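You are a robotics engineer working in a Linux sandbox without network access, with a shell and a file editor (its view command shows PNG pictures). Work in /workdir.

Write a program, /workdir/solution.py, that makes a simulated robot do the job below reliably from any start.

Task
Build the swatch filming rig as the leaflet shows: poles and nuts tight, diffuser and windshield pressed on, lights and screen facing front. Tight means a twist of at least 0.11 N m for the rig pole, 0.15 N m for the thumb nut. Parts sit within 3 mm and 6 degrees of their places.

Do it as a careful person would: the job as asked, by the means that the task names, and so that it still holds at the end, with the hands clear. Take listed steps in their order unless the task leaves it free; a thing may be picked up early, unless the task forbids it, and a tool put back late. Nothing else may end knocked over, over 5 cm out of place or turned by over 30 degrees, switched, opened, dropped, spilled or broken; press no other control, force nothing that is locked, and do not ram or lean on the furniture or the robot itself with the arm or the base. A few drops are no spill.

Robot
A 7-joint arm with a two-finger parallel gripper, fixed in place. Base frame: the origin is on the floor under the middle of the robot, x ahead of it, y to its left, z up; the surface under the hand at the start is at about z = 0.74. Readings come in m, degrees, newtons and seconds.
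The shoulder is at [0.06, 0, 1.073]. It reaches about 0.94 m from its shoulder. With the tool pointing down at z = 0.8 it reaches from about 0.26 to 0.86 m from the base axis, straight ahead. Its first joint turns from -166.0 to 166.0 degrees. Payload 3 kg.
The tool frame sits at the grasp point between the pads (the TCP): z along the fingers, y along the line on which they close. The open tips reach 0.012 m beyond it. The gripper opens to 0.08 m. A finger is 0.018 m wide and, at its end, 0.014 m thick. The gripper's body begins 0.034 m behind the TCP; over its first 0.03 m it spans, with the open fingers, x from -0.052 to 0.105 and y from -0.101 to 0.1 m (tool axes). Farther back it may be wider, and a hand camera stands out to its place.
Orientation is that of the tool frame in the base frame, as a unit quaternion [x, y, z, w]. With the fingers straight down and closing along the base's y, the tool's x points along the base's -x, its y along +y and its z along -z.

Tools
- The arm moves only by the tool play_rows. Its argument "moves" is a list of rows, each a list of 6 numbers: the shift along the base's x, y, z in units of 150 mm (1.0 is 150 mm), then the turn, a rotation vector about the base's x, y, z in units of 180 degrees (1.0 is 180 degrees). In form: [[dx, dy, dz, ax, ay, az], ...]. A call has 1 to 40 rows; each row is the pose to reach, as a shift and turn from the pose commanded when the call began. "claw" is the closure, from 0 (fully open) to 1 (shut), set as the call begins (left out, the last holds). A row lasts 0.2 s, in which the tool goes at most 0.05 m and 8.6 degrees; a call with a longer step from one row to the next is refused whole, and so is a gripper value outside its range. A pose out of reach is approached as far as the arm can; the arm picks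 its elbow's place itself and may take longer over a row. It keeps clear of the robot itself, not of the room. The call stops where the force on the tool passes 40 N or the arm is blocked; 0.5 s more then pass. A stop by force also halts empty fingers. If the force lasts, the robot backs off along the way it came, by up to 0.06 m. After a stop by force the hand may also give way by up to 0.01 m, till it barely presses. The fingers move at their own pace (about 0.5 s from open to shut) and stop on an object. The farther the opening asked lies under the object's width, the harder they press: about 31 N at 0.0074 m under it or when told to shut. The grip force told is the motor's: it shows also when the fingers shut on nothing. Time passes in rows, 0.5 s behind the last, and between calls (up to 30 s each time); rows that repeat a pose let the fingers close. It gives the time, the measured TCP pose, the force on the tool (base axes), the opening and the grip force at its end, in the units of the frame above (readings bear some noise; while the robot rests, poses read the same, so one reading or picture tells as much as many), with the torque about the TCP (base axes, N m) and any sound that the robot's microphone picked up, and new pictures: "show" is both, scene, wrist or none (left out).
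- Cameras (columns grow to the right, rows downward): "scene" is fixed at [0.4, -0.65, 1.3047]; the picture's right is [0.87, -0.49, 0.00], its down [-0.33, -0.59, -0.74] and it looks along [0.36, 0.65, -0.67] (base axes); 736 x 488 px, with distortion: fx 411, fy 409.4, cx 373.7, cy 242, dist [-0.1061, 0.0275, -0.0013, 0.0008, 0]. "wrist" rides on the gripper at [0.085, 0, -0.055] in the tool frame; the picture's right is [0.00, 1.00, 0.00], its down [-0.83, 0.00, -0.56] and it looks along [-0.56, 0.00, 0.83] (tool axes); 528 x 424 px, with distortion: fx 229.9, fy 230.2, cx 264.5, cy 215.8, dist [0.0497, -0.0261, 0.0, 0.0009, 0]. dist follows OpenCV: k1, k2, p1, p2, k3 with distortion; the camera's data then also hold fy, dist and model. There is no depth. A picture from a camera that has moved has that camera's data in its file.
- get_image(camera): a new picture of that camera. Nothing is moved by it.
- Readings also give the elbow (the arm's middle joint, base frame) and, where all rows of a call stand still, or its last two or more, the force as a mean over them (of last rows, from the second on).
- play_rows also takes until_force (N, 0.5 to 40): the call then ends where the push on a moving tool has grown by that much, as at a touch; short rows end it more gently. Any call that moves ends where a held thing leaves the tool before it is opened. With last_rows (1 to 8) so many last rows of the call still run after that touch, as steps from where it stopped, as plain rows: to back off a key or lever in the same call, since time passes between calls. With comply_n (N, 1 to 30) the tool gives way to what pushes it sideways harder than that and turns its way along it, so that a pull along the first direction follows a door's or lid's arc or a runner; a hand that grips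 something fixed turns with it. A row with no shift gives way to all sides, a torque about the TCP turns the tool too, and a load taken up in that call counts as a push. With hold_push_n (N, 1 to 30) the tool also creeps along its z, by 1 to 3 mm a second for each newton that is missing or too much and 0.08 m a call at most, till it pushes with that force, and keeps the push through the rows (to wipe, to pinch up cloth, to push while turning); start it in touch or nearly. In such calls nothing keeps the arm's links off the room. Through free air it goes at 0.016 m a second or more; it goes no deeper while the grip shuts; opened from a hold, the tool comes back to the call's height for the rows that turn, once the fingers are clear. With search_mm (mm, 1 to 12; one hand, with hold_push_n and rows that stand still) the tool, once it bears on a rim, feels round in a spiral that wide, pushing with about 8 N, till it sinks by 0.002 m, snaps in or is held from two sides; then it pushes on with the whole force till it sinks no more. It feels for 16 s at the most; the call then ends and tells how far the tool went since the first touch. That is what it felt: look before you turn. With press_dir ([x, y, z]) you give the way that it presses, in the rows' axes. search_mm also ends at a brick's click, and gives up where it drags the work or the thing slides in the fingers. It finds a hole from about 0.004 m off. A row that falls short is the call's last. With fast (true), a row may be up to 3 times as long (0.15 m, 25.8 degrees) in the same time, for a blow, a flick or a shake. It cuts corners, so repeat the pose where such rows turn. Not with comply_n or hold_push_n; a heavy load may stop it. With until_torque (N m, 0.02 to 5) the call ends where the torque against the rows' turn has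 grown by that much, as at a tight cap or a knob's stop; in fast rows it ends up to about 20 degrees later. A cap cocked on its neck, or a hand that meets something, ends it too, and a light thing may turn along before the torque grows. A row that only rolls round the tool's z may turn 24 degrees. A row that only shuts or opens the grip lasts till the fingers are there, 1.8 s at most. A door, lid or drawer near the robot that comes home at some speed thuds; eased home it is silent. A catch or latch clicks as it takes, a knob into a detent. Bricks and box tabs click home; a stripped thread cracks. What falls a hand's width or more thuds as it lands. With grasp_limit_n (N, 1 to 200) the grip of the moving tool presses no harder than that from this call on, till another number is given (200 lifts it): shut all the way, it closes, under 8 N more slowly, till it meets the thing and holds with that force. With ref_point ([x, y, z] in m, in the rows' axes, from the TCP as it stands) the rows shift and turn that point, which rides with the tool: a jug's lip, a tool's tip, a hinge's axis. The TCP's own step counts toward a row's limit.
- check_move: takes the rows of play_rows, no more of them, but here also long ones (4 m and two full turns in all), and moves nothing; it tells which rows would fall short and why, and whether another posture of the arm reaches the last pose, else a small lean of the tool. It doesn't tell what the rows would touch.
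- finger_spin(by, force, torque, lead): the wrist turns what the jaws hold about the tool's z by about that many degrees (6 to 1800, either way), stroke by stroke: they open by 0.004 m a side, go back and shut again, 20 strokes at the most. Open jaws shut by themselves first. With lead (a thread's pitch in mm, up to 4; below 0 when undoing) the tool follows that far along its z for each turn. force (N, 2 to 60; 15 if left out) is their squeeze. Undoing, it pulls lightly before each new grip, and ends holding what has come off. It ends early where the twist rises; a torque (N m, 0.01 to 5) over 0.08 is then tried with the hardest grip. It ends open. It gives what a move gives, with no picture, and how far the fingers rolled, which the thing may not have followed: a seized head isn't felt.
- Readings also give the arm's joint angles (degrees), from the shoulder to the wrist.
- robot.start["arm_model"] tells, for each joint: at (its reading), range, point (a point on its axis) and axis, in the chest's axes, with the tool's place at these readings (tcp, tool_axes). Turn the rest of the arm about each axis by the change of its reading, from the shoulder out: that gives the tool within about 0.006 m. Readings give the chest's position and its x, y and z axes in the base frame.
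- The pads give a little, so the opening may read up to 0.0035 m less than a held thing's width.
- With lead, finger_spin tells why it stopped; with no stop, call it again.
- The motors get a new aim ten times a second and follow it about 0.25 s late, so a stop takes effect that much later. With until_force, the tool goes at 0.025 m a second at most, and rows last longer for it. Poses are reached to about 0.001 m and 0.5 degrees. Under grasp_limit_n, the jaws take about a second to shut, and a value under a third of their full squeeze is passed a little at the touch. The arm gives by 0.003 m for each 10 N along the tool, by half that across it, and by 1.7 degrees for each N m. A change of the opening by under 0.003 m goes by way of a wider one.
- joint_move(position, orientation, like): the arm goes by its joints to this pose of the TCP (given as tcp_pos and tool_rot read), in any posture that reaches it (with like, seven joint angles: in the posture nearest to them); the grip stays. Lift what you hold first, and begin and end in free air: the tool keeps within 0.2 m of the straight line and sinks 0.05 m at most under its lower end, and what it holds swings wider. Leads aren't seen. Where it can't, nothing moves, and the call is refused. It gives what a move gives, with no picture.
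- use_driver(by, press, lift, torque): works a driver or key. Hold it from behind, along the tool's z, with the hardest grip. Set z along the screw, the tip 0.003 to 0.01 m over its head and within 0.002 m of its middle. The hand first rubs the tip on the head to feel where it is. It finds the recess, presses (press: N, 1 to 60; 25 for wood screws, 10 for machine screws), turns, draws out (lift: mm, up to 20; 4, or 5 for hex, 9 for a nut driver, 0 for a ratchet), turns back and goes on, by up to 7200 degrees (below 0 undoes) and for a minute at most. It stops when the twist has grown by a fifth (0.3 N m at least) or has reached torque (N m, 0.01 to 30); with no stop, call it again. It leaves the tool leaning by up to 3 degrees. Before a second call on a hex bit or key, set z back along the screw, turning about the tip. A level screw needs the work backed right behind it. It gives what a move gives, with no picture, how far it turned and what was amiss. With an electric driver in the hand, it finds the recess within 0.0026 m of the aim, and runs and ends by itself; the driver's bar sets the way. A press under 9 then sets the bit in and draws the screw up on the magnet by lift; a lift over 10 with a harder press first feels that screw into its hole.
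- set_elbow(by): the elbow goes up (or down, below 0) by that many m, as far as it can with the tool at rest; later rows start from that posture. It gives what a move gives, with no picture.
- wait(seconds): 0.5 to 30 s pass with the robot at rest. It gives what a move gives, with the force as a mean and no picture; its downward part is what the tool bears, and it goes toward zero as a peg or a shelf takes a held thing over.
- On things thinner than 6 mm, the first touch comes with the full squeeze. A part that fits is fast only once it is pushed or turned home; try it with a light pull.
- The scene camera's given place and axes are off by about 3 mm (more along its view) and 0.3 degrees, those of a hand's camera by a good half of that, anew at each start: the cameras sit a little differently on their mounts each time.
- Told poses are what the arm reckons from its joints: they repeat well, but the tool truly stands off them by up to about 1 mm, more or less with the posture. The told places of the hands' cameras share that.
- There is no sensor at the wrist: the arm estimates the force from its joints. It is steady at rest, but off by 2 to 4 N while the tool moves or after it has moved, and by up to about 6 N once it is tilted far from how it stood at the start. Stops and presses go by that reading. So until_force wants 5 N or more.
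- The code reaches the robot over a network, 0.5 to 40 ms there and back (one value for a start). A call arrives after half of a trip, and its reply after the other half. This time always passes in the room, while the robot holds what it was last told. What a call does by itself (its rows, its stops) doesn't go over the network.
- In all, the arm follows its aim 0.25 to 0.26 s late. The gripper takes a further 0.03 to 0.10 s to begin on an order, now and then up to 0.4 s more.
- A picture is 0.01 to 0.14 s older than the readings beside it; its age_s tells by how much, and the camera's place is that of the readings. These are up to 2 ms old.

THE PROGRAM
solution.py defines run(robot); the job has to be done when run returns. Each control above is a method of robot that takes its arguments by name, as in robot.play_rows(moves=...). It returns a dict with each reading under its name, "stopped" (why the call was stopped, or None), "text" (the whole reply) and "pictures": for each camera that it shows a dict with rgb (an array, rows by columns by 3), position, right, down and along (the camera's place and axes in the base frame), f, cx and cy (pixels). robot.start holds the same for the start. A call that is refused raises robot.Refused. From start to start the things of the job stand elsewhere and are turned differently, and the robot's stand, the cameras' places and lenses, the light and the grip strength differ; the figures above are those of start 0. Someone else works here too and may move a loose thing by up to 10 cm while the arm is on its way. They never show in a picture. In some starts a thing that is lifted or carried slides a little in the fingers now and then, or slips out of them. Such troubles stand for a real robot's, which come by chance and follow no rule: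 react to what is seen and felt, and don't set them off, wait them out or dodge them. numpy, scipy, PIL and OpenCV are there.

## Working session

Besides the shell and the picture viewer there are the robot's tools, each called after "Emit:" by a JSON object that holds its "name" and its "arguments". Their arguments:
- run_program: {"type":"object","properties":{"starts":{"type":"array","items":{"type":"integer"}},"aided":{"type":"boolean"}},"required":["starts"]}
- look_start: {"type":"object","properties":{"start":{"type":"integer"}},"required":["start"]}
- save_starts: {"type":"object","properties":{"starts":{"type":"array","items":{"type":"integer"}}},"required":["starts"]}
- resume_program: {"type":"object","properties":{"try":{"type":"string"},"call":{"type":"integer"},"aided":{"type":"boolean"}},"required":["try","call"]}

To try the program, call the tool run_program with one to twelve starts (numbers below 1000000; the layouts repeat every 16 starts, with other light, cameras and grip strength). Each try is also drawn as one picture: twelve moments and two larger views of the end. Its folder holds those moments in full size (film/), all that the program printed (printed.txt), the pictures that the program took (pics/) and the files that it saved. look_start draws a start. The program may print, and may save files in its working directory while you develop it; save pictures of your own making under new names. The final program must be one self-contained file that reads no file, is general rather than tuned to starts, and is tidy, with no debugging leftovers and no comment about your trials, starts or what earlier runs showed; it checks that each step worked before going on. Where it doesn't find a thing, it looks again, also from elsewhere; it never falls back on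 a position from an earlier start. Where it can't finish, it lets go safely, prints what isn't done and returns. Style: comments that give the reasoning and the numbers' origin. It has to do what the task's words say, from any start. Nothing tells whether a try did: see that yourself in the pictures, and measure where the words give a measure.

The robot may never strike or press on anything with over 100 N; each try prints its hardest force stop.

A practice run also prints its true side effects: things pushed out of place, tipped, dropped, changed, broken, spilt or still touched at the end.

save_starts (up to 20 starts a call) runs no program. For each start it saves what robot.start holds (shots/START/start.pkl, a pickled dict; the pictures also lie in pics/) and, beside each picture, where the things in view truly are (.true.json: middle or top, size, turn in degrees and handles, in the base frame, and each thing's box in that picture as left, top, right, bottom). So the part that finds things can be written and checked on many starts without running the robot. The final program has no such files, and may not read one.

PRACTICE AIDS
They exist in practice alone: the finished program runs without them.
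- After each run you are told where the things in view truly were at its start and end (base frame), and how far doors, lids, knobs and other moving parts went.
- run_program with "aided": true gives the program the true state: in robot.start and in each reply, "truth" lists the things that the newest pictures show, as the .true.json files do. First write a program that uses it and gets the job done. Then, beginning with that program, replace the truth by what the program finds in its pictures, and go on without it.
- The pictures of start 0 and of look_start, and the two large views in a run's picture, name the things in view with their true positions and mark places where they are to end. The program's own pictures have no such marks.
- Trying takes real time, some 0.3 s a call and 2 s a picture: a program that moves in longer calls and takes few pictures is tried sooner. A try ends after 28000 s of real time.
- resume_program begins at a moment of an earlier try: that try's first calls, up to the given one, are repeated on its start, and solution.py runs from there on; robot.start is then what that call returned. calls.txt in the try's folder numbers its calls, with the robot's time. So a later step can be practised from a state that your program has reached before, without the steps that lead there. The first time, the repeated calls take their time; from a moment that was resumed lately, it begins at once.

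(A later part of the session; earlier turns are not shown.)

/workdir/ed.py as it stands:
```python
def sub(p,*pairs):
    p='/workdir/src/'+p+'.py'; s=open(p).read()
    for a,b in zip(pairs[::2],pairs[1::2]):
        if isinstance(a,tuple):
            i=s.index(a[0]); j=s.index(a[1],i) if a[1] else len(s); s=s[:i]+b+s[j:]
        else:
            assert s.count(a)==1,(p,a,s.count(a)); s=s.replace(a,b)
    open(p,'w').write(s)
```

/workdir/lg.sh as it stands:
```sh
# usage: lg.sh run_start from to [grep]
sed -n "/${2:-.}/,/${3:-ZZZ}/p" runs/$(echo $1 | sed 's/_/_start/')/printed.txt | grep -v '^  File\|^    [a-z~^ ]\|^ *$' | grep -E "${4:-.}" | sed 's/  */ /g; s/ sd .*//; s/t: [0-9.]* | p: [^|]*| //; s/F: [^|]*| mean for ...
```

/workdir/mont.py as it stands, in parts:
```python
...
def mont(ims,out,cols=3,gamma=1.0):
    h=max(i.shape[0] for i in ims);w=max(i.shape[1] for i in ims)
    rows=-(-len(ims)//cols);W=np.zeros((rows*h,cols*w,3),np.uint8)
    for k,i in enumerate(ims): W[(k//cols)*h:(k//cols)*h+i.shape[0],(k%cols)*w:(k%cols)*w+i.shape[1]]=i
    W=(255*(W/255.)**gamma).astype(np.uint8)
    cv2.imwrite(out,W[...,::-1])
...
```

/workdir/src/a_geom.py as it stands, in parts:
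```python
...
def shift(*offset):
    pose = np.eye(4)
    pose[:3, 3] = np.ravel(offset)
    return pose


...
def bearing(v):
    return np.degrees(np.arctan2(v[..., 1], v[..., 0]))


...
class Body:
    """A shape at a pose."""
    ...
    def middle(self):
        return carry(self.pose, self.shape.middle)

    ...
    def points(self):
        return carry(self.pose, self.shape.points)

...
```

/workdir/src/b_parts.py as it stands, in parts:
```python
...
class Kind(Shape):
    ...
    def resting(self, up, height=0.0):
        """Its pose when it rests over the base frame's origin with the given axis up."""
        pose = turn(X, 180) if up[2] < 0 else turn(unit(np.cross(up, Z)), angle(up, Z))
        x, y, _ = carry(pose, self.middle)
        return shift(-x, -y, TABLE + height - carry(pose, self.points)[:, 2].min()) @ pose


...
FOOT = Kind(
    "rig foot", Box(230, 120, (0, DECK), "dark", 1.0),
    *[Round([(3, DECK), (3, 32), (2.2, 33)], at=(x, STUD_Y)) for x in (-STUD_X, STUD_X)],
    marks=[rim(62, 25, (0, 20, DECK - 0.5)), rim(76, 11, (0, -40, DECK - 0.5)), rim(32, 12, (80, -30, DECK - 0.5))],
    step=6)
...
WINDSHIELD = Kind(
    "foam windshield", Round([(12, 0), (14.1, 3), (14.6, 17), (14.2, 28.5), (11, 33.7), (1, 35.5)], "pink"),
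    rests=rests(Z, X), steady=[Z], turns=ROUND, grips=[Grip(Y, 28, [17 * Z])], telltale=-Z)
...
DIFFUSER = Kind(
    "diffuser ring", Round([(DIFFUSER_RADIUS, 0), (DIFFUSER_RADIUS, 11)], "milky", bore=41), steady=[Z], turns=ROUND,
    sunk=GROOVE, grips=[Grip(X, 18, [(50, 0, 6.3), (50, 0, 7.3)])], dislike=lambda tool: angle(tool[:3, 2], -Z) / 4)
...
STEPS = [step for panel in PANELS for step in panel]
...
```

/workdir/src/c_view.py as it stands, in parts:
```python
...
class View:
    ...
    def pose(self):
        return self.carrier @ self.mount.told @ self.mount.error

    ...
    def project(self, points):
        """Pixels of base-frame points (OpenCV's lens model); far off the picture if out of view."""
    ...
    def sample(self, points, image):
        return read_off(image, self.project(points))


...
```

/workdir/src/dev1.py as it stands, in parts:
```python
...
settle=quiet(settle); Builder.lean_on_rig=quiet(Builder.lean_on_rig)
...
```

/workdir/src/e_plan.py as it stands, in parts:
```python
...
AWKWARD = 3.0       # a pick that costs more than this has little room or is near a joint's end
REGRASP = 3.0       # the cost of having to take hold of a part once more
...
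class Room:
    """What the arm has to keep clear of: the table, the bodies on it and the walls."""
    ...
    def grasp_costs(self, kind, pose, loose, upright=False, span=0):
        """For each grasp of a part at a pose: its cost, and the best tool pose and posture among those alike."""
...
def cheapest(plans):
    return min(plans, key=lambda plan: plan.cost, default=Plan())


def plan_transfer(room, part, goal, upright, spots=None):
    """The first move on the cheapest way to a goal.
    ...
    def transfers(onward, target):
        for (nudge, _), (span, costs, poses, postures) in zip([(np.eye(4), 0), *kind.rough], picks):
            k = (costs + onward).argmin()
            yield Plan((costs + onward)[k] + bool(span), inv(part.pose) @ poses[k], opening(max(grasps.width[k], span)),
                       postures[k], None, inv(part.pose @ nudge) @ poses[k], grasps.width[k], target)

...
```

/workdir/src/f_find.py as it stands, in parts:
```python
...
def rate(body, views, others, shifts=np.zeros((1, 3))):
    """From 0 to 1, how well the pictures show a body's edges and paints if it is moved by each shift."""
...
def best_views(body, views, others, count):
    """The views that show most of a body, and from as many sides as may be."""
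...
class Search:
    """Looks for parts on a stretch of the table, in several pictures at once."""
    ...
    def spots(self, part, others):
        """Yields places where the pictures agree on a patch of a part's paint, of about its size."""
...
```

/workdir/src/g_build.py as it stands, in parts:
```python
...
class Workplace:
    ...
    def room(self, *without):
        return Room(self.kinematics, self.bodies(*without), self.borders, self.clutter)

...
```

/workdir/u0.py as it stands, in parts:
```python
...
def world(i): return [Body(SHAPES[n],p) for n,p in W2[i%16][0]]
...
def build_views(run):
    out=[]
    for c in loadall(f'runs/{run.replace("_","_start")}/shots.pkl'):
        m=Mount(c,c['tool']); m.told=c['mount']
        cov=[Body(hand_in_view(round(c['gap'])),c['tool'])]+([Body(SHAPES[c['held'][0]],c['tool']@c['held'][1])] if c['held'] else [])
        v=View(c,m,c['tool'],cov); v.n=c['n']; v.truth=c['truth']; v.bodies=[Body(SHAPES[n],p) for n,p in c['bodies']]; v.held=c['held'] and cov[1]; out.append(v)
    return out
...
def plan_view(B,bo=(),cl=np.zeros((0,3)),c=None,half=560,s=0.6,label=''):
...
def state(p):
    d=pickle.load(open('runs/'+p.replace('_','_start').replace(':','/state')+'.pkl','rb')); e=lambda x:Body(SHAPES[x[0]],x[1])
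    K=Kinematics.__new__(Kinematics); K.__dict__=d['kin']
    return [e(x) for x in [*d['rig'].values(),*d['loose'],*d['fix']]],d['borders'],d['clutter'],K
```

Emit:
{"name": "resume_program", "arguments": {"try": "028_start53", "call": 209, "aided": true}}

```text
start 53: the program ran to its end; ended at 548 s after 4 calls; force stops 0; side effects: none; picture: runs/032_start53/film.png
truly, at the start (base frame, m): rig foot middle [0.459, 0.37, 0.756], turned 80.0 degrees; cross bar middle [0.575, 0.489, 0.748], turned -44.0 degrees; ring light middle [0.415, 0.621, 0.749], turned -45.0 degrees; microphone middle [0.639, 0.493, 0.774], turned 98.0 degrees; fill light middle [0.694, 0.287, 0.781], turned -41.0 degrees; colour filter middle [0.707, 0.382, 0.769], turned -33.0 degrees; shutter remote middle [0.861, 0.223, 0.765], turned -151.0 degrees; battery pack middle [0.56, 0.081, 0.757], turned 30.0 degrees; phone middle [0.793, 0.311, 0.819], turned -38.0 degrees; rig pole middle [0.196, 0.534, 0.789], turned -81.0 degrees; rig pole middle [0.199, 0.691, 0.789], turned -66.0 degrees; thumb nut middle [0.58, 0.247, 0.747], turned -32.0 degrees; thumb nut middle [0.545, 0.207, 0.747], turned 148.0 degrees; diffuser ring middle [0.303, 0.757, 0.745], turned -136.0 degrees; foam windshield middle [0.62, 0.164, 0.757], turned -38.0 degrees; parts block middle [0.674, 0.306, 0.749], turned -41.0 degrees
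truly, at the end (base frame, m): rig foot middle [0.458, 0.37, 0.756], turned 80.0 degrees; cross bar middle [0.428, 0.374, 0.847], turned -100.0 degrees; ring light middle [0.415, 0.621, 0.749], turned -45.0 degrees; microphone middle [0.639, 0.493, 0.774], turned 98.0 degrees; fill light middle [0.694, 0.287, 0.781], turned -41.0 degrees; colour filter middle [0.707, 0.382, 0.769], turned -33.0 degrees; shutter remote middle [0.861, 0.223, 0.765], turned -151.0 degrees; battery pack middle [0.438, 0.373, 0.769], turned 80.0 degrees; phone middle [0.793, 0.311, 0.819], turned -38.0 degrees; rig pole middle [0.412, 0.282, 0.814], turned -135.0 degrees; rig pole middle [0.445, 0.469, 0.814], turned -75.0 degrees; thumb nut middle [0.58, 0.247, 0.747], turned -32.0 degrees; thumb nut middle [0.412, 0.282, 0.867], turned -58.0 degrees; diffuser ring middle [0.303, 0.757, 0.745], turned -136.0 degrees; foam windshield middle [0.62, 0.164, 0.757], turned -38.0 degrees; parts block middle [0.674, 0.306, 0.749], turned -41.0 degrees
```

```bash
cd /workdir; grep '^X' runs/032_start53/printed.txt | cut -c1-300
```

```text
X spin 211 511.6 [-0.3  0.4  2. ] 84.0 F: [-0.9, 0.0, 0.2] | mean force: [-1.01, -0.01, 0.19] | gap: 0.0389 | fingers rolled: 200.0 | strokes: 2 [([0.58, 0.247, 0.747], -32.0, 0), ([0.412, 0.282, 0.869], 103.0, 0)]
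X spin 213 547.6 [-0.3  0.1 -0.1] 65.2 F: [0.1, -0.4, -0.4] | mean force: [0.18, -0.49, -0.23] | gap: 0.0389 | fingers rolled: 520.0 | strokes: 4 [([0.58, 0.247, 0.747], -32.0, 0), ([0.412, 0.282, 0.867], -58.0, 0)]
```

```bash
cd /workdir; cat > /tmp/e.py <<'E'
from ed import sub
sub('e_plan',('''                costs = room.grasp_costs(kind, pose, True)[0]
                stages''','''    if easiest > AWKWARD + REGRASP and'''),'''                stages.append((pose, room.grasp_costs(kind, pose, True)[0]))
        # What it costs to get the part to its goal from each grasp, with one more change of grip each round.
        to_go = place
        for _ in range(3):
            options = [(costs + REGRASP + (costs + to_go).min(), pose) for pose, costs in stages]
            to_go = np.min([place] + [onward for onward, _ in options], 0)
        best = cheapest([best] + [plan for option in options for plan in transfers(*option)])
''')
E
PYTHONPATH=. python3 /tmp/e.py; cat > w9.py <<'E'
from u0 import *
import sys
ims=[]
for st,name in [a.split('=') for a in sys.argv[1:]]:
    B,bo,cl,K=state(st); step=[s for s in STEPS if s.name.startswith(name)][0]
    foot=[b for b in B if b.shape is FOOT][0]; part=[b for b in B if b.shape is step.kind][-1]
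    r=Room(K,[b for b in B if b is not part],bo,cl); goal=foot.pose@step.seat@shift(8*(step.kind is DIFFUSER)*Z)
    a=r.grasp_costs(step.kind,part.pose,True)[0]; b=r.grasp_costs(step.kind,goal,False,bool(step.torque))[0]
    t=time.time(); p=plan_transfer(r,part,goal,bool(step.torque))
    print(st,name,part.middle.round(),part.pose[2,:3].round(),'pick',a.min(),np.isfinite(a).sum(),'place',b.min(),np.isfinite(b).sum(),'plan',p.cost,p.target is not None and p.target[:3].round(1).tolist(),p.way,'%.0fs'%(time.time()-t),'foot',foot.middle.round(),round(bearing(foot.pose[:3,0])),'was',world(int(st[4:6]))[0].middle.round())
    ims.append(plan_view(B,bo,cl,half=520,s=.42,label=st)[...,::-1])
mont(ims,'pics/a.png',2)
E
python3 w9.py 028_53:276=right\ n 028_58:487=diff 028_60:413=wind 028_62:443=micro
```

```text
028_53:276 right n [380. 350. 748.] [ 0. -0. -1.] pick inf 0 place 0.060284442818620054 12 plan inf False None 2s foot [458. 370. 756.] 80 was [459. 370. 756.]
028_58:487 diff [616. 710. 745.] [-0.  0.  1.] pick inf 0 place 7.331334569614029 12 plan inf False None 5s foot [512. 378. 757.] 121 was [512. 378. 756.]
028_60:413 wind [684. 107. 758.] [-0. -0. -1.] pick 0.002862335437240137 162 place 0.008261353265169467 320 plan inf False None 24s foot [618. 490. 756.] -48 was [620. 491. 756.]
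028_62:443 micro [ 624. -211.  750.] [ 1. -0. -0.] pick 1.0087069998151754 50 place 0.023481414424662457 1272 plan inf False None 111s foot [ 458. -202.  757.] -123 was [ 457. -201.  756.]
```

View /workdir/pics/a.png

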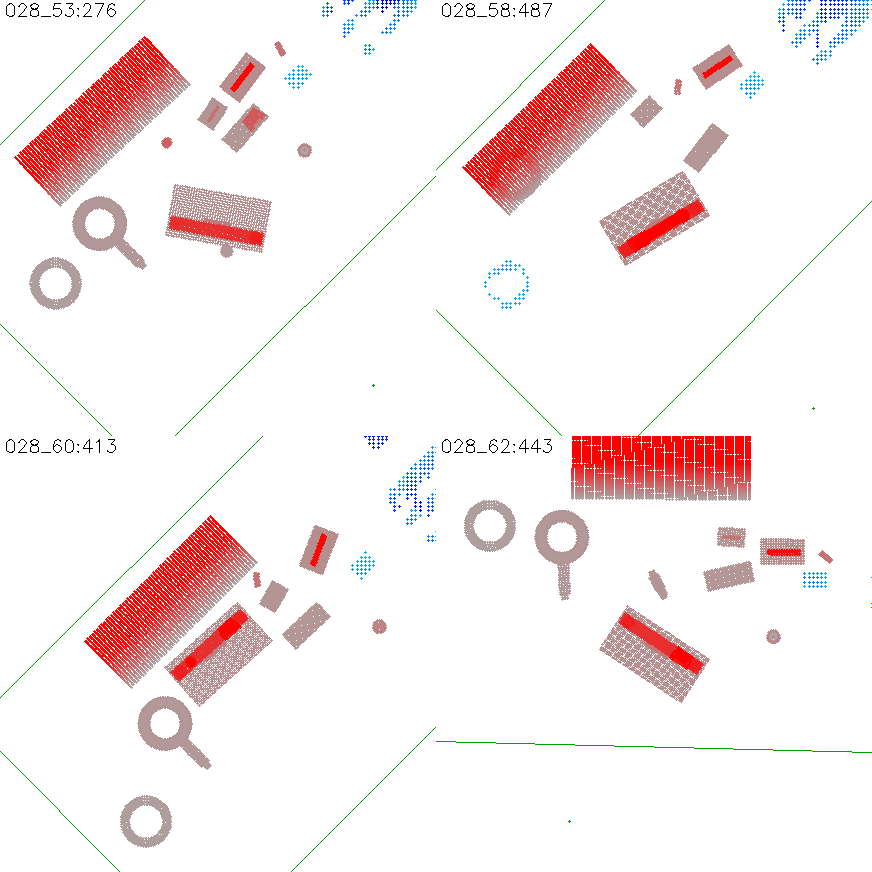

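```bash
cd /workdir; grep "FIND diff" runs/028_start*/printed.txt | sed 's/runs.028_start//; s/.printed.txt//; s/array//g; s/  */ /g' | cut -c1-100; sh lg.sh 028_60 "." "ZZZ" "label|FIND foam|Trying|TRUE|RECOVER" 160 | head -12; sh lg.sh 028_62 "STEP fill" "STEP colour" "pick|label|FIND|Trying|TRUE|RECOVER|down |!" 170 | head -40
```

```text
49: FIND diffuser ring 20 0.61 (([729., 282., 745.]), 0, ([-0., -0., 1.]), 1)
52: FIND diffuser ring 20 0.63 (([203., 558., 745.]), 0, ([ 0., -0., 1.]), 1)
53: FIND diffuser ring 20 0.60 (([303., 757., 745.]), 0, ([ 0., -0., 1.]), 1)
54: FIND diffuser ring 20 0.64 (([697., 381., 745.]), 0, ([-0., -0., 1.]), 1)
55: FIND diffuser ring 20 0.67 (([329., 787., 745.]), 0, ([-0., -0., 1.]), 1)
56: FIND diffuser ring 20 0.61 (([651., 325., 746.]), 0, ([-0., -0., 1.]), 1)
57: FIND diffuser ring 20 0.63 (([328., 640., 745.]), 0, ([ 0., -0., 1.]), 1)
58: FIND diffuser ring 20 0.24 (([1246., 86., 746.]), 0, ([0., 0., 1.]), 1)
58: FIND diffuser ring 24 0.45 (([616., 710., 745.]), 0, ([-0., 0., 1.]), 1)
60: FIND diffuser ring 20 0.62 (([221., 663., 745.]), 0, ([0., 0., 1.]), 1)
61: FIND diffuser ring 20 0.70 (([395., 34., 745.]), 0, ([ 0., -0., 1.]), 1)
62: FIND diffuser ring 20 0.59 (([764., 190., 746.]), 0, ([-0., -0., 1.]), 1)
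63: FIND diffuser ring 20 0.65 (([318., 825., 745.]), 0, ([-0., -0., 1.]), 1)
63: FIND diffuser ring 4 0.34 (([682., 608., 746.]), 0, ([-0., 0., 1.]), 1)
63: FIND diffuser ring 8 0.36 (([585., 708., 745.]), 0, ([0., 0., 1.]), 1)
63: FIND diffuser ring 12 0.43 (([603., 690., 745.]), 0, ([0., 0., 1.]), 1)
63: FIND diffuser ring 14 0.26 (([615., 675., 745.]), 0, ([0., 0., 1.]), 1)
63: FIND diffuser ring 18 0.17 (([601., 694., 745.]), 0, ([0., 0., 1.]), 1)
63: FIND diffuser ring 22 0.30 (([645., 649., 745.]), 0, ([0., 0., 1.]), 1)
63: FIND diffuser ring 26 0.27 (([645., 649., 746.]), 0, ([-0., -0., 1.]), 1)
63: FIND diffuser ring 30 0.42 (([651., 645., 745.]), 0, ([0., 0., 1.]), 1)
63: FIND diffuser ring 32 0.24 (([823., 615., 746.]), 0, ([0., 0., 1.]), 1)
63: FIND diffuser ring 36 0.24 (([823., 615., 746.]), 0, ([0., 0., 1.]), 1)
63: FIND diffuser ring 40 0.22 (([613., 675., 746.]), 0, ([-0., -0., 1.]), 1)
63: FIND diffuser ring 4 0.22 (([1273., 56., 746.]), 0, ([0., 0., 1.]), 1)
63: FIND diffuser ring 8 0.27 (([589., 705., 745.]), 0, ([0., 0., 1.]), 1)
63: FIND diffuser ring 12 0.39 (([596., 696., 745.]), 0, ([0., 0., 1.]), 1)
63: FIND diffuser ring 14 0.20 (([1265., 72., 746.]), 0, ([ 0., -0., 1.]), 1)
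63: FIND diffuser ring 18 0.23 (([1275., 52., 746.]), 0, ([0., 0., 1.]), 1)
63: FIND diffuser ring 22 0.38 (([626., 664., 745.]), 0, ([0., 0., 1.]), 1)
63: FIND diffuser ring 24 0.42 (([641., 651., 745.]), 0, ([0., 0., 1.]), 1)
 FIND foam windshield 20 0.76 (([684., 107., 758.]), 0, array([-0., -0., 1.]), 1)
 TRUE MOVE 78 battery pack [585. 340. 757.] [635. 505. 769.] 0 tcp [628. 499. 802.]
 TRUE MOVE 113 rig pole [237. 499. 789.] [578. 582. 814.] 0 tcp [578. 582. 858.]
 TRUE MOVE 148 rig pole [578. 582. 814.] [705. 440. 814.] 0 tcp [704. 441. 857.]
 TRUE MOVE 180 cross bar [454. 264. 748.] [641. 511. 847.] 0 tcp [666. 483. 879.]
 TRUE MOVE 221 thumb nut [639. 137. 747.] [578. 581. 863.] 0 tcp [578. 581. 897.]
 TRUE MOVE 231 thumb nut [578. 581. 863.] [703. 142. 747.] 0 tcp [638. 137. 832.]
Trying again: the thumb nut doesn't show as it was thought to stand.
RECOVER 231
 FIND foam windshield 4 0.40 (([1304., -415., 754.]), 140, array([ 1., 0., -0.]), 1)
 FIND foam windshield 8 0.69 (([684., 107., 758.]), 0, array([-0., 0., 1.]), 1)
label 0.09 0.06553811
 pick fill light 352 cost 0.5 tilt 22 gap 58 [ 0. -7. 57.] [-38. 45. 2. 97. 35. 28. 101.] None False
 down 380 [1.09 0.91 9.87] [-0.04 -0.09 0.06] F: [2.0, -0.3, 2.1] | gap: 0.0455 | row 7: FORCE
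 down true-goal [-1.99 0.7 9.59] -123.0 0 ('foot', ([-0.19, 0.63, -0.89]), -122.0, 0)
 down 382 [0.19 0.03 8.84] [ 0.43 -0.02 -0.35] F: [-3.2, -5.2, -0.3] | gap: 0.0455 | row 1: FORCE
 down true-goal [-0.61 0.41 9.59] -123.0 1 ('foot', ([-0.73, 1.47, -0.89]), -123.0, 0)
 down 384 [ 0.61 3.48 12.34] [0.14 0.09 0.07] F: [0.7, 0.0, 1.8] | gap: 0.0456 | row 1: FORCE
 down true-goal [-4.51 -0.92 12.59] -123.0 1 ('foot', ([ 0.11, 2.01, -0.89]), -123.0, 0)
Trying again: the fill light stopped 12.3 mm short of its seat.
RECOVER 386
 TRUE MOVE 397 fill light [ 649. -407. 781.] [599. 141. 775.] 0 tcp [599. 124. 820.]
 pick fill light 410 cost 0.2 tilt 0 gap 58 [ 0. -6. 63.] [ 14. 28. -0. 125. 0. 27. -76.] None False
 down 433 [-0.47 -0.13 0.37] [0.13 0.2 0.23] F: [0.2, 0.5, 2.8] | gap: 0.0455 | row 15: FORCE r
 down true-goal [-0.19 0.03 -0.37] -123.0 0 ('foot', ([ 0.05, 0.29, -0.86]), -123.0, 0)
 down 435 [-0.47 -0.23 0.37] [0.13 0.2 0.23] F: [-0.4, 0.6, 2.0] | gap: 0.0455 | row 5: FORCE
 down true-goal [-0.19 0.03 -0.37] -123.0 0 ('foot', ([ 0.05, 0.29, -0.86]), -123.0, 0)
 TRUE MOVE 439 fill light [599. 141. 775.] [ 450. -267. 878.] 0 tcp [ 446. -265. 931.]
Trying again: the hand can't get at the microphone or its place.
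RECOVER 443
Trying again: the hand can't get at the microphone or its place.
RECOVER 455
 pick microphone 466 cost 9.6 tilt 23 gap 33 [ 9. 0. 33.] [ -53. 57. 44. 96. -58. 71. -195.] None [617. 170. 750.]
 TRUE MOVE 494 microphone [ 624. -211. 751.] [598. 141. 751.] 90 tcp [607. 149. 783.]
 pick microphone 496 cost 4.0 tilt 45 gap 33 [ 8. 0. 36.] [ 6. 35. 4. 124. 106. 33. 29.] None False
 down 525 [-0.7 0.23 10.63] [ 0.16 -0.04 0.09] F: [2.0, 0.5, 1.8] | gap: 0.0198 | row 7: FORCE
 down true-goal [-0.25 -0.38 9.61] -128.0 0 ('foot', ([ 0.31, 0.17, -0.4 ]), -123.0, 0)
 down 527 [-0.68 0.21 0.44] [0.15 0.12 0.21] F: [-0.4, 0.5, 3.9] | gap: 0.0198 | row 11: FORCE r
 down true-goal [-0.25 -0.38 -0.39] -128.0 0 ('foot', ([ 0.31, 0.17, -0.4 ]), -123.0, 0)
 TRUE MOVE 531 microphone [598. 141. 751.] [ 517. -167. 877.] 0 tcp [ 536. -150. 897.]
```

```bash
cd /workdir; cat src/f_find.py
```

```text
# ----------------------------------------------------------------------------- finding things

CELL = 5.0
STAND = 270.0               # how far the robot's own dark stand reaches
# Ratings under which a thing counts as gone, and from which as seen and as seen for sure.
GONE, SEEN, SURE = 0.2, 0.36, 0.5


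def likeness(tone, *paints):
    misfit = np.min([dot(off, off) for off in ((tone - PAINTS[paint][0]) / PAINTS[paint][1] for paint in paints)], 0)
    return (1 / (1 + misfit ** 3)).astype(np.float32)


def rate(body, views, others, shifts=np.zeros((1, 3))):
    """From 0 to 1, how well the pictures show a body's edges and paints if it is moved by each shift."""
    others = [other for other in others if other is not body]
    edges = Edges(body, views, others, 6 + np.ceil(norm(shifts).max() / 2))
    if not edges.count:
        return np.zeros(len(shifts))
    weight = np.where(edges.outer, 1, 0.3)
    sharp = weight @ edges.support(edges.across @ shifts.T / edges.pixel[:, None]) / (weight.sum() + 2)
    shape, alike = body.shape, [np.zeros((2, len(shifts)))]
    some = np.flatnonzero(shape.paints)[:150]
    for view in views:
        eye = carry(inv(body.pose), view.eye)
        seen = some[dot(shape.normals[some], unit(eye - shape.points[some])) > 0.35]
        points = carry(body.pose, shape.points[seen] - 0.5 * shape.normals[seen])
        shown = ~shape.blocks(eye, shape.points[seen], -0.3) & view.sees(points, others)
        alike += [likeness(view.sample(points[shown & (shape.paints[seen] == paint), None] + shifts, view.tone), paint)
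                  for paint in set(shape.paints[seen[shown]])]
    return sharp * np.sqrt(np.concatenate(alike).mean(0))


def yaw_sector(kind, up):
    """The turn about the vertical after which a resting part looks the same again; 0 if it is round."""
    alike = sum(dot(pose[:3, :3] @ up, up) > 0.999 for pose in kind.alike)
    return 360 / alike if alike < ROUND else 0


def best_views(body, views, others, count):
    """The views that show most of a body, and from as many sides as may be."""
    points = body.points[:20]
    sights = np.reshape([view.eye - body.middle for view in views], (-1, 3))
    worth = np.array([view.sees(points, others).mean() * view.focal[0] for view in views]) / (norm(sights) + 150)
    chosen = []
    while len(chosen) < count and worth.max(initial=0) > 0:
        chosen.append(views[worth.argmax()])
        worth *= np.minimum(norm(unit(sights) - unit(sights[worth.argmax()])) / 0.5, 1)
    return chosen


class Search:
    """Looks for parts on a stretch of the table, in several pictures at once."""

    def __init__(self, views, centre, reach, borders=()):
        self.views, self.borders, self.grid = views, borders, table_grid(centre, reach)
        self.painted = functools.cache(
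            lambda view, paints: np.dstack([likeness(view.tone, *paints) * view.unhidden, view.unhidden]))

    def spots(self, part, others):
        """Yields places where the pictures agree on a patch of a part's paint, of about its size."""
        height = np.median(part.points[np.isin(part.shape.paints, part.shape.sought), 2]) - TABLE
        points, size = self.grid + height * Z, min(part.shape.radius, 60)
        alike, shown = sum(view.sample(points, self.painted(view, part.shape.sought)) for view in self.views).T
        allowed = within(self.borders, points, 10) & (norm(points[..., :2]) > STAND)
        share = (alike / (shown + 0.7)).T ** 2 * allowed
        for other in others:
            near = norm(points - other.middle) < other.shape.radius + 8
            share[near] *= other.distance(points[near]) > 8
        patch = ndimage.gaussian_filter(share, size / 3 / CELL) - ndimage.gaussian_filter(share, 1.5 * size / CELL)
        patch *= allowed
        enough = max(patch.max() / 6, 0.003)
        while patch.max() > enough:
            spot = points[np.unravel_index(patch.argmax(), patch.shape)]
            yield spot * (X + Y)
            patch[norm(points - spot) < max(0.7 * part.shape.radius, 28)] = 0

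    def guess(self, shapes, pose, others):
        """The turn and shift of a pose in which the shapes' outlines hold most of their paint, and its score."""
        part = Body(shapes[0], pose)
        step = max(part.shape.radius / 9, 4)
        shifts = step * np.mgrid[-5:6, -5:6, :1].reshape(3, -1).T
        poses = np.array([nudged(pose, 0, yaw * Z, part.middle)
                          for yaw in spread(0, yaw_sector(part.shape, pose[2, :3]), 12)[:-1]])
        views, scores = best_views(part, self.views, others, 6), []
        for shape in shapes:
            points, a, b = shape.edges[:3, ::len(shape.edges[0]) // 40 + 1, 1]
            probes = np.r_[points + 1.2 * step * unit(a + b), (shape.points + 1.2 * step * shape.normals)[:24],
                           (shape.points - 1.5 * shape.normals)[:40]]
            sums = np.zeros((len(shifts), len(poses), 2, 2))
            for view in views:
                eyes = carry_each(inv(poses), view.eye[None]).transpose(0, 2, 1)
                inside, hidden = (one.blocks(eyes, 2 * probes - eyes, 0) for one in (shape, part.shape))
                sides = np.stack([inside, ~inside], 1) & ((shape is part.shape) | ~hidden[:, None])
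                moves = view.project(part.middle + shifts) - view.project(part.middle)
                pixels = view.project(carry_each(poses, probes).transpose(0, 2, 1)) + moves[:, None, None]
                sums += sides.astype(np.float32) @ read_off(self.painted(view, shape.sought), pixels)
            scores.append(sums[..., 0] / (sums[..., 1] + 20) @ [1, -1])
        by, which = np.unravel_index(np.argmax(np.mean(scores, 0)), scores[0].shape)
        return np.mean(scores, 0).max(), shift(shifts[by]) @ poses[which]

    def find(self, kind, others):
        """The best sighting of a part that is none of the others: its rating, the part and any holder."""
        best, found = 0.0, []
        for rest in kind.rests:
            # Once it is seen for sure, the other ways of resting need only be tried on that spot.
            sure, shapes = best > SURE, [kind] + [rest.holder] * bool(rest.holder)
            pose = kind.resting(rest.up, rest.height)
            spots = [found[0].middle * (X + Y)] if sure else itertools.islice(self.spots(Body(kind, pose), others), 30)
            for some in itertools.batched(spots, 10):
                guesses = [self.guess(shapes, shift(spot) @ pose, others) for spot in some]
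                guesses = [guess for guess in guesses if not overlaps(Body(kind, guess[1]), others, 0.25)]
                for _, guess in sorted(guesses, key=lambda guess: -guess[0])[:2]:
                    bodies = [Body(shape, guess) for shape in shapes]
                    rating = settle(bodies, best_views(bodies[0], self.views, others, 5), others)
                    if rating > best + 0.03 * sure and not overlaps(bodies[0], others, 0.1):
                        best, found = rating, bodies
                if best > SURE:
                    break
        return best, found


def table_grid(centre, reach):
    steps = np.arange(-reach, reach + 1, CELL)
    return np.dstack(np.meshgrid(centre[0] + steps, centre[1] + steps, [TABLE], indexing="ij"))


def within(borders, points, margin):
    return np.all([points @ normal < offset - margin for normal, offset in [*borders, (-Z, 0)]], 0)


def overlaps(part, others, share):
    points = part.points[:100]
    return any((other.distance(points) < -0.5).mean() > share for other in others
               if norm(other.middle - part.middle) < other.shape.radius + part.shape.radius)


def right_way_up(part, views):
    """A part's pose, turned over if its telltale face proves to be at the other end."""
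    kind = part.shape
    depth = (kind.points @ kind.telltale).max()
    band = depth * kind.telltale + np.mgrid[-10:11, -2:3, :1].reshape(3, -1).T * [kind.points[:, 0].max() / 15, 1, 1]

    def mottling(pose):
        # A plain face varies by under 4 %, one with print or a hole by over 15 %.
        points, normal = carry(pose, band), pose[:3, :3] @ kind.telltale
        return max((norm(view.sample(points, view.tone).std(0)) for view in views
                    if view.sees(points).all() and unit(view.eye - points[0]) @ normal > 0.3), default=0.09)

    print("label", mottling(part.pose), mottling(part.pose @ shift(2 * kind.middle) @ turn(X, 180)))
    return max(part.pose, part.pose @ shift(2 * kind.middle[2] * Z) @ turn(X, 180), key=mottling)


def settle(bodies, views, others, reach=12):
    """Brings a resting part (with its holder) to the shift and turn that rate best; returns the rating."""
    part, kind = bodies[0], bodies[0].shape
    sector = yaw_sector(kind, part.pose[2, :3])
    step = min(350 / kind.radius, 12)
    ends = (0, 180) if sector == 360 and kind.telltale is None else (0,)
    yaws = [end + by * step for end in ends for by in range(-2, 3)] if sector else [0]
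    shifts = np.mgrid[-reach:reach + 1:2, -reach:reach + 1:2, :1].reshape(3, -1).T
    turned = [nudged(part.pose, 0, yaw * Z, part.middle) for yaw in yaws]
    ratings = np.array([sum(rate(Body(body.shape, pose), views, others, shifts) for body in bodies) for pose in turned])
    which, by = np.unravel_index(ratings.argmax(), ratings.shape)
    for body in bodies:
        body.pose = shift(shifts[by]) @ turned[which]
    fit(bodies, views, (3, 3, 0.3, 0, 0, 8 * bool(sector)), others, widths=(2, 1.5, 1.2))
    return np.mean([rate(body, views, [*others, *bodies]) for body in bodies])


def slide_in_hand(held, first, views, downs):
    """How a held part has moved since the first picture, or None. All is in the tool's frame.

    It may have slid in one of the given directions and swivelled between the pads; a ring that is
    held by its wall can also droop.
    """
    kind = held.shape
    by_wall = kind in (RING_LIGHT, DIFFUSER) and abs(held.middle[1]) > 20
    slack = (2, 1, 2, 3, 3, 3) if by_wall else (2, 0.1, 2, 0.1, 3, 0.1)

    def fitted(pose, these, *widths):
        body = Body(kind, pose)
        fit([body], these, slack, about=0 * Z, widths=widths)
        return body.pose

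    def way(pose):
        return norm(carry(pose, kind.points[:60]) - carry(before, kind.points[:60])).max()

    def worth(pose):
        return rate(Body(kind, pose), views, [])[0] / (1 + way(pose) / 150)

    # Comparing fit with fit cancels the errors of the model and the camera.
    before = fitted(held.pose, [first], 2, 1.5)
    starts = [shift(by * down) @ turn(Y, swivel) @ before for swivel in range(-20, 21, 5)
              for by, down in [(0, Z), *itertools.product((3, 6, 9, 12), downs)]]
    starts += [turn(axis, by) @ before for axis in (X, Z) for by in (-8, -4, 4, 8) if by_wall]
    likely = sorted((fitted(start, views[:1], 8, 4) for start in starts), key=worth)[-3:]
    now = max((fitted(pose, views, 2.5, 2, 1.5) for pose in [before, *likely]), key=worth)
    print("   slide", kind.name, "%.2f %.2f %.2f way %.1f" % (rate(Body(kind, before), [first], [])[0], worth(before), worth(now), way(now)), (now @ inv(before))[:3, 3].round(1), rotvec(now @ inv(before)).round(1))
    # The ring light fills the picture; a smaller part has to fit clearly better before a move is believed.
    margin = 0 if kind is RING_LIGHT else 0.15 * worth(before) + 0.03
    return now @ inv(before) if way(now) > 0.7 and worth(now) > worth(before) + margin else None


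def table_borders(views, leaflet, foot):
    """The table's edges as (outward normal, offset): the straight lines beyond which it is darker."""
    levels = [np.where(view.unhidden > view.silhouette([leaflet]) + 0.5, view.tone[..., 0], np.nan) for view in views]
    standing = np.r_[foot.points, leaflet.points]

    def border(yaw):
        out, along = turn(Z, bearing(leaflet.pose[:3, 0]) + yaw)[:3, :2].T
        offsets, sideways = (standing @ out).max() + np.arange(0, 500, CELL), foot.middle @ along + spread(-500, 500, 20)
        lines = TABLE * Z + offsets[:, None, None] * out + sideways[:, None] * along
        level = np.array([view.sample(lines, image) for view, image in zip(views, levels)])
        drop = level[:, :-4] - level[:, 4:]
        share = (drop > 0.12).sum((0, 2)) / (np.isfinite(drop).sum((0, 2)) + 10)
        return share.max(), out, offsets[share.argmax() + 2]

    frames = [[border(askew + side) for side in range(0, 360, 90)] for askew in range(-20, 21)]
    best = max(frames, key=lambda frame: sum(share for share, *_ in frame))
    return [(out, offset) for share, out, offset in best if share > 0.45]


def other_things(views, bodies, borders):
    """Points in whatever else stands on the table: where no picture sees through to a plain surface."""
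    def busy(view):
        steps = cv2.morphologyEx(view.tone, cv2.MORPH_GRADIENT, np.ones((3, 3)))
        marked = (steps[..., 0] > 0.2) | (norm(view.tone[..., 1:]) > 0.14)
        known = view.silhouette(bodies)
        return np.dstack([cv2.morphologyEx(marked * (1 - known), cv2.MORPH_CLOSE, np.ones((13, 13))), 1 - known])

    grid = table_grid((400, 0), 1000)[::2, ::2]
    on_table = within(borders, grid, 30)
    images = [busy(view) * view.unhidden[..., None] for view in views]
    known = KDTree(np.concatenate([body.points for body in bodies]))
    # What stands on the table is unbroken from there up, so each level is sought over the last.
    filled, found = on_table, []
    for height in range(12, 320, 14):
        points = grid + height * Z
        taken, shown = np.moveaxis(sum(view.sample(points, image) for view, image in zip(views, images)), 2, 0)
        filled = on_table & ndimage.binary_dilation(filled) & (taken > 0.7 * shown + 0.6)
        filled[filled] = known.query(points[filled], distance_upper_bound=20)[0] > 15
        found.append(grid[filled] + (height + 7) * Z)
    return np.concatenate(found)
```

```bash
cd /workdir; sed -i 's/pose = turn(X, 180) if up\[2\] < 0 else/pose = turn(X, 180) if up[2] < -0.999 else/' src/b_parts.py; sh lg.sh 028_60 "." "ZZZ" "label|FIND foam|FIND thumb|Trying|RECOVER" 160 | sed -n 4,22p; grep -n "PAINTS = " -B6 -A16 src/*.py | cut -d- -f3- | cut -c1-170; cat > w10.py <<'E'
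from u0 import *
V=build_views('028_58')[:20]; B,bo,cl,K=state('028_58:487')
W=world(58); d=[b for b in W if b.shape is DIFFUSER][0]; others=[b for b in W if b is not d]; print(d.middle)
vs=best_views(d,V,others,5); print(rate(d,vs,others),settle([d],vs,others),d.middle)
pts=d.points[d.points[:,2]>750]
for v in vs: print(v.n,np.median(v.sample(pts,v.tone),0),np.median(v.sample(d.middle+(pts-d.middle)*[1.5,1.5,-1],v.tone),0))
S=Search(V,(400,0),900,bo); print([s[:2].round().tolist() for s in itertools.islice(S.spots(Body(DIFFUSER,DIFFUSER.resting(Z)),others),30)])
mont([(np.clip(v.rgb*.8,0,1)*255).astype(np.uint8) for v in vs[:2]],'pics/a.png',2)
E
python3 w10.py
```

```text
Trying again: the thumb nut doesn't show as it was thought to stand.
RECOVER 231
 FIND thumb nut 4 0.86 (([702., 143., 748.]), 0, array([ 0., -0., 1.]), 1)
 FIND foam windshield 4 0.40 (([1304., -415., 754.]), 140, array([ 1., 0., -0.]), 1)
 FIND foam windshield 8 0.69 (([684., 107., 758.]), 0, array([-0., 0., 1.]), 1)
 FIND thumb nut 10 0.81 (([703., 143., 748.]), 0, array([-0., 0., 1.]), 1)
label 0.09 0.06553811
 FIND foam windshield 12 0.77 (([684., 107., 758.]), 0, array([-0., 0., 1.]), 1)
label 0.09 0.24817054
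Trying again: the hand can't get at the windshield or its place.
RECOVER 413
Trying again: the hand can't get at the windshield or its place.
RECOVER 426
Trying again: the hand can't get at the windshield or its place.
RECOVER 438
Trying again: the hand can't get at the windshield or its place.
RECOVER 450
# Edges are cut into strokes of a few points each; averaging along a stroke tames the grain.

STROKE = 4

# Each paint's tone and its spread, measured against the table's white: the logarithms of its
# brightness, of red over green and of green over blue.
0.6, -0.02, -0.025), (0.4, 0.06, 0.06)),
          "milky": ((-0.1, 0.012, 0.042), (0.8, 0.04, 0.032)), "white": ((-0.3, 0.03, 0.068), (0.8, 0.05, 0.042)),
          "cream": ((-0.1, 0.04, 0.11), (0.8, 0.07, 0.09)), "wood": ((-0.6, 0.21, 0.34), (0.9, 0.1, 0.15)),
          "red": ((-0.8, 1.35, 0.02), (0.9, 0.5, 0.2)), "pink": ((-0.8, 0.58, -0.23), (0.7, 0.2, 0.12)),
          "blue": ((-1.0, -0.36, -0.35), (0.7, 0.2, 0.18)), "teal": ((-0.6, -0.28, 0.05), (0.8, 0.18, 0.12)),
          "yellow": ((-0.6, 0.2, 0.9), (0.9, 0.13, 0.45)), "orange": ((-0.9, 0.52, 0.95), (0.9, 0.2, 0.5)),
          "diodes": ((-0.9, 0.06, 0.3), (0.8, 0.12, 0.3))}
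# A mix of red, green and blue that rises on stepping off a paint. For the coloured paints it is
# blind to grey, and so to shadows.
FADES = {"dark": (1, 1, 1), "cream": (-1, -1, -1), "red": (-4, 2, 2), "pink": (-3, 3, 0), "blue": (6, 0, -6),
         "yellow": (-1, -1, 2), "orange": (-1.5, 0, 1.5), "teal": (4, -2, -2), "white": (-3, -1, 4), "wood": (-2, 0, 2)}


def strokes(count):
    """Fractions of an edge's length, as count strokes."""
    return ((np.arange(count * STROKE) + 0.5) / (count * STROKE)).reshape(count, STROKE, 1)

[355. 737. 745.]
[0.63] 0.6306869080689521 [354.99 737.24 744.72]
19 [0.05 0.01 0.02] [-0.1 -0.  -0. ]
23 [0.08 0.01 0.02] [-0.08  0.01  0.01]
15 [-0.05  0.01  0.03] [-0.21  0.01  0.02]
5 [-0.02  0.01  0.03] [-0.16  0.01  0.02]
29 [-0.07  0.01  0.02] [-0.2   0.    0.01]
[[795.0, 635.0], [750.0, 700.0], [1175.0, 90.0], [1260.0, 5.0], [620.0, 745.0], [680.0, 765.0], [835.0, 620.0], [1300.0, -25.0], [630.0, 675.0], [920.0, 550.0], [715.0, 725.0], [755.0, 655.0], [660.0, 725.0], [790.0, 680.0], [1200.0, 55.0], [710.0, 680.0], [50.0, 585.0], [330.0, 780.0], [875.0, 600.0], [580.0, 760.0], [895.0, 515.0], [1235.0, 225.0], [35.0, 545.0], [710.0, 585.0], [655.0, 800.0], [1145.0, 120.0], [670.0, 660.0], [1205.0, 195.0], [875.0, 555.0], [310.0, 740.0]]
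```

View /workdir/pics/a.png

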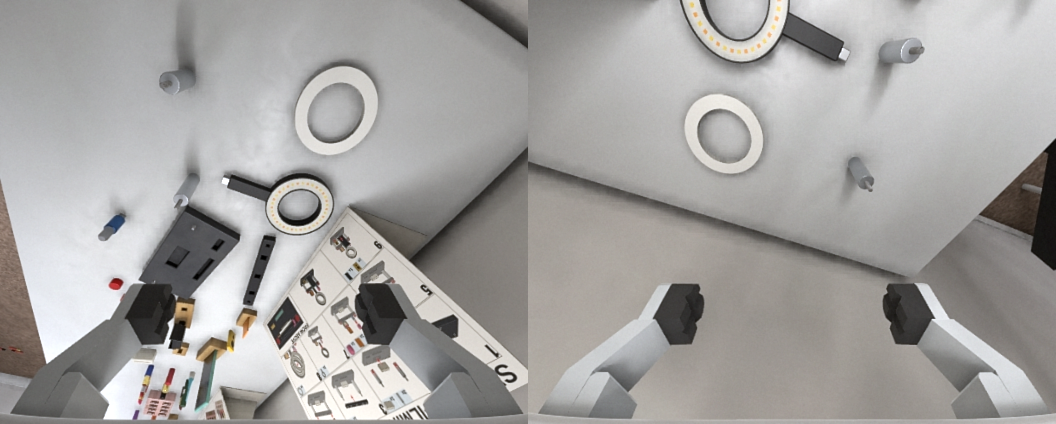

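```bash
cd /workdir; sh lg.sh 028_62 "STEP fill light 352" "RECOVER" "pick|look|fit FOOT|fit BAR|slide|down |!" 170 | head -24;  cat > w10.py <<'E'
from u0 import *
V=[v for v in build_views('028_60') if 250<v.n<290]; print([v.n for v in V])
ims=[]
for v in V[-7:-2]:
    d=[b for b in V[-1].bodies if b.shape is WINDSHIELD][0]; x,y=v.project(d.middle).astype(int)
    im=cv2.getRectSubPix((np.clip(v.rgb*.8,0,1)*255).astype(np.uint8),(80,80),(int(x),int(y))); ims.append(cv2.resize(im,(200,200)))
for v in [v for v in build_views('028_62') if 372<v.n<386][:5]:
    ims.append(cv2.resize((np.clip(v.rgb*.8,0,1)*255).astype(np.uint8)[130:390,134:394],(200,200)))
mont(ims,'pics/a.png',5)
E
python3 w10.py
```

```text
 pick fill light 352 cost 0.5 tilt 22 gap 58 [ 0. -7. 57.] [-38. 45. 2. 97. 35. 28. 101.] None False
 look 368 held true-est [ 0.73 -0.61 0.5 ] tilt 0 est 0 gap 45.5
 look 375 held true-est [-0.48 -0.55 0.3 ] tilt 0 est 0 gap 45.5
 look 377 held true-est [ 0.22 -0.85 0.27] tilt 0 est 0 gap 45.5
 slide fill light 0.58 0.53 0.55 way 0.7 [-0.1 0. 0.2] [0. 0.6 0. ]
 fit FOOT 7 5 [-0.2 -0.18 0.39 0. 0. -0.03]
 fit BAR 1 5 [-0.1 0.61 -0. 0. 0. -0.23]
 down 380 [1.09 0.91 9.87] [-0.04 -0.09 0.06] F: [2.0, -0.3, 2.1] | gap: 0.0455 | row 7: FORCE
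 look 381 held true-est [ 0.2 -0.65 0.39] tilt 0 est 0 gap 45.5
 down true-goal [-1.99 0.7 9.59] -123.0 0 ('foot', ([-0.19, 0.63, -0.89]), -122.0, 0)
 down 382 [0.19 0.03 8.84] [ 0.43 -0.02 -0.35] F: [-3.2, -5.2, -0.3] | gap: 0.0455 | row 1: FORCE
 look 383 held true-est [ 0.4 -0.71 -0.64] tilt 1 est 0 gap 45.5
 down true-goal [-0.61 0.41 9.59] -123.0 1 ('foot', ([-0.73, 1.47, -0.89]), -123.0, 0)
 down 384 [ 0.61 3.48 12.34] [0.14 0.09 0.07] F: [0.7, 0.0, 1.8] | gap: 0.0456 | row 1: FORCE
 look 385 held true-est [ 0.42 -1.3 -0.09] tilt 1 est 0 gap 45.6
 down true-goal [-4.51 -0.92 12.59] -123.0 1 ('foot', ([ 0.11, 2.01, -0.89]), -123.0, 0)
[251, 254, 255, 258, 260, 264, 265, 270, 273, 275, 277, 280, 285, 287]
```

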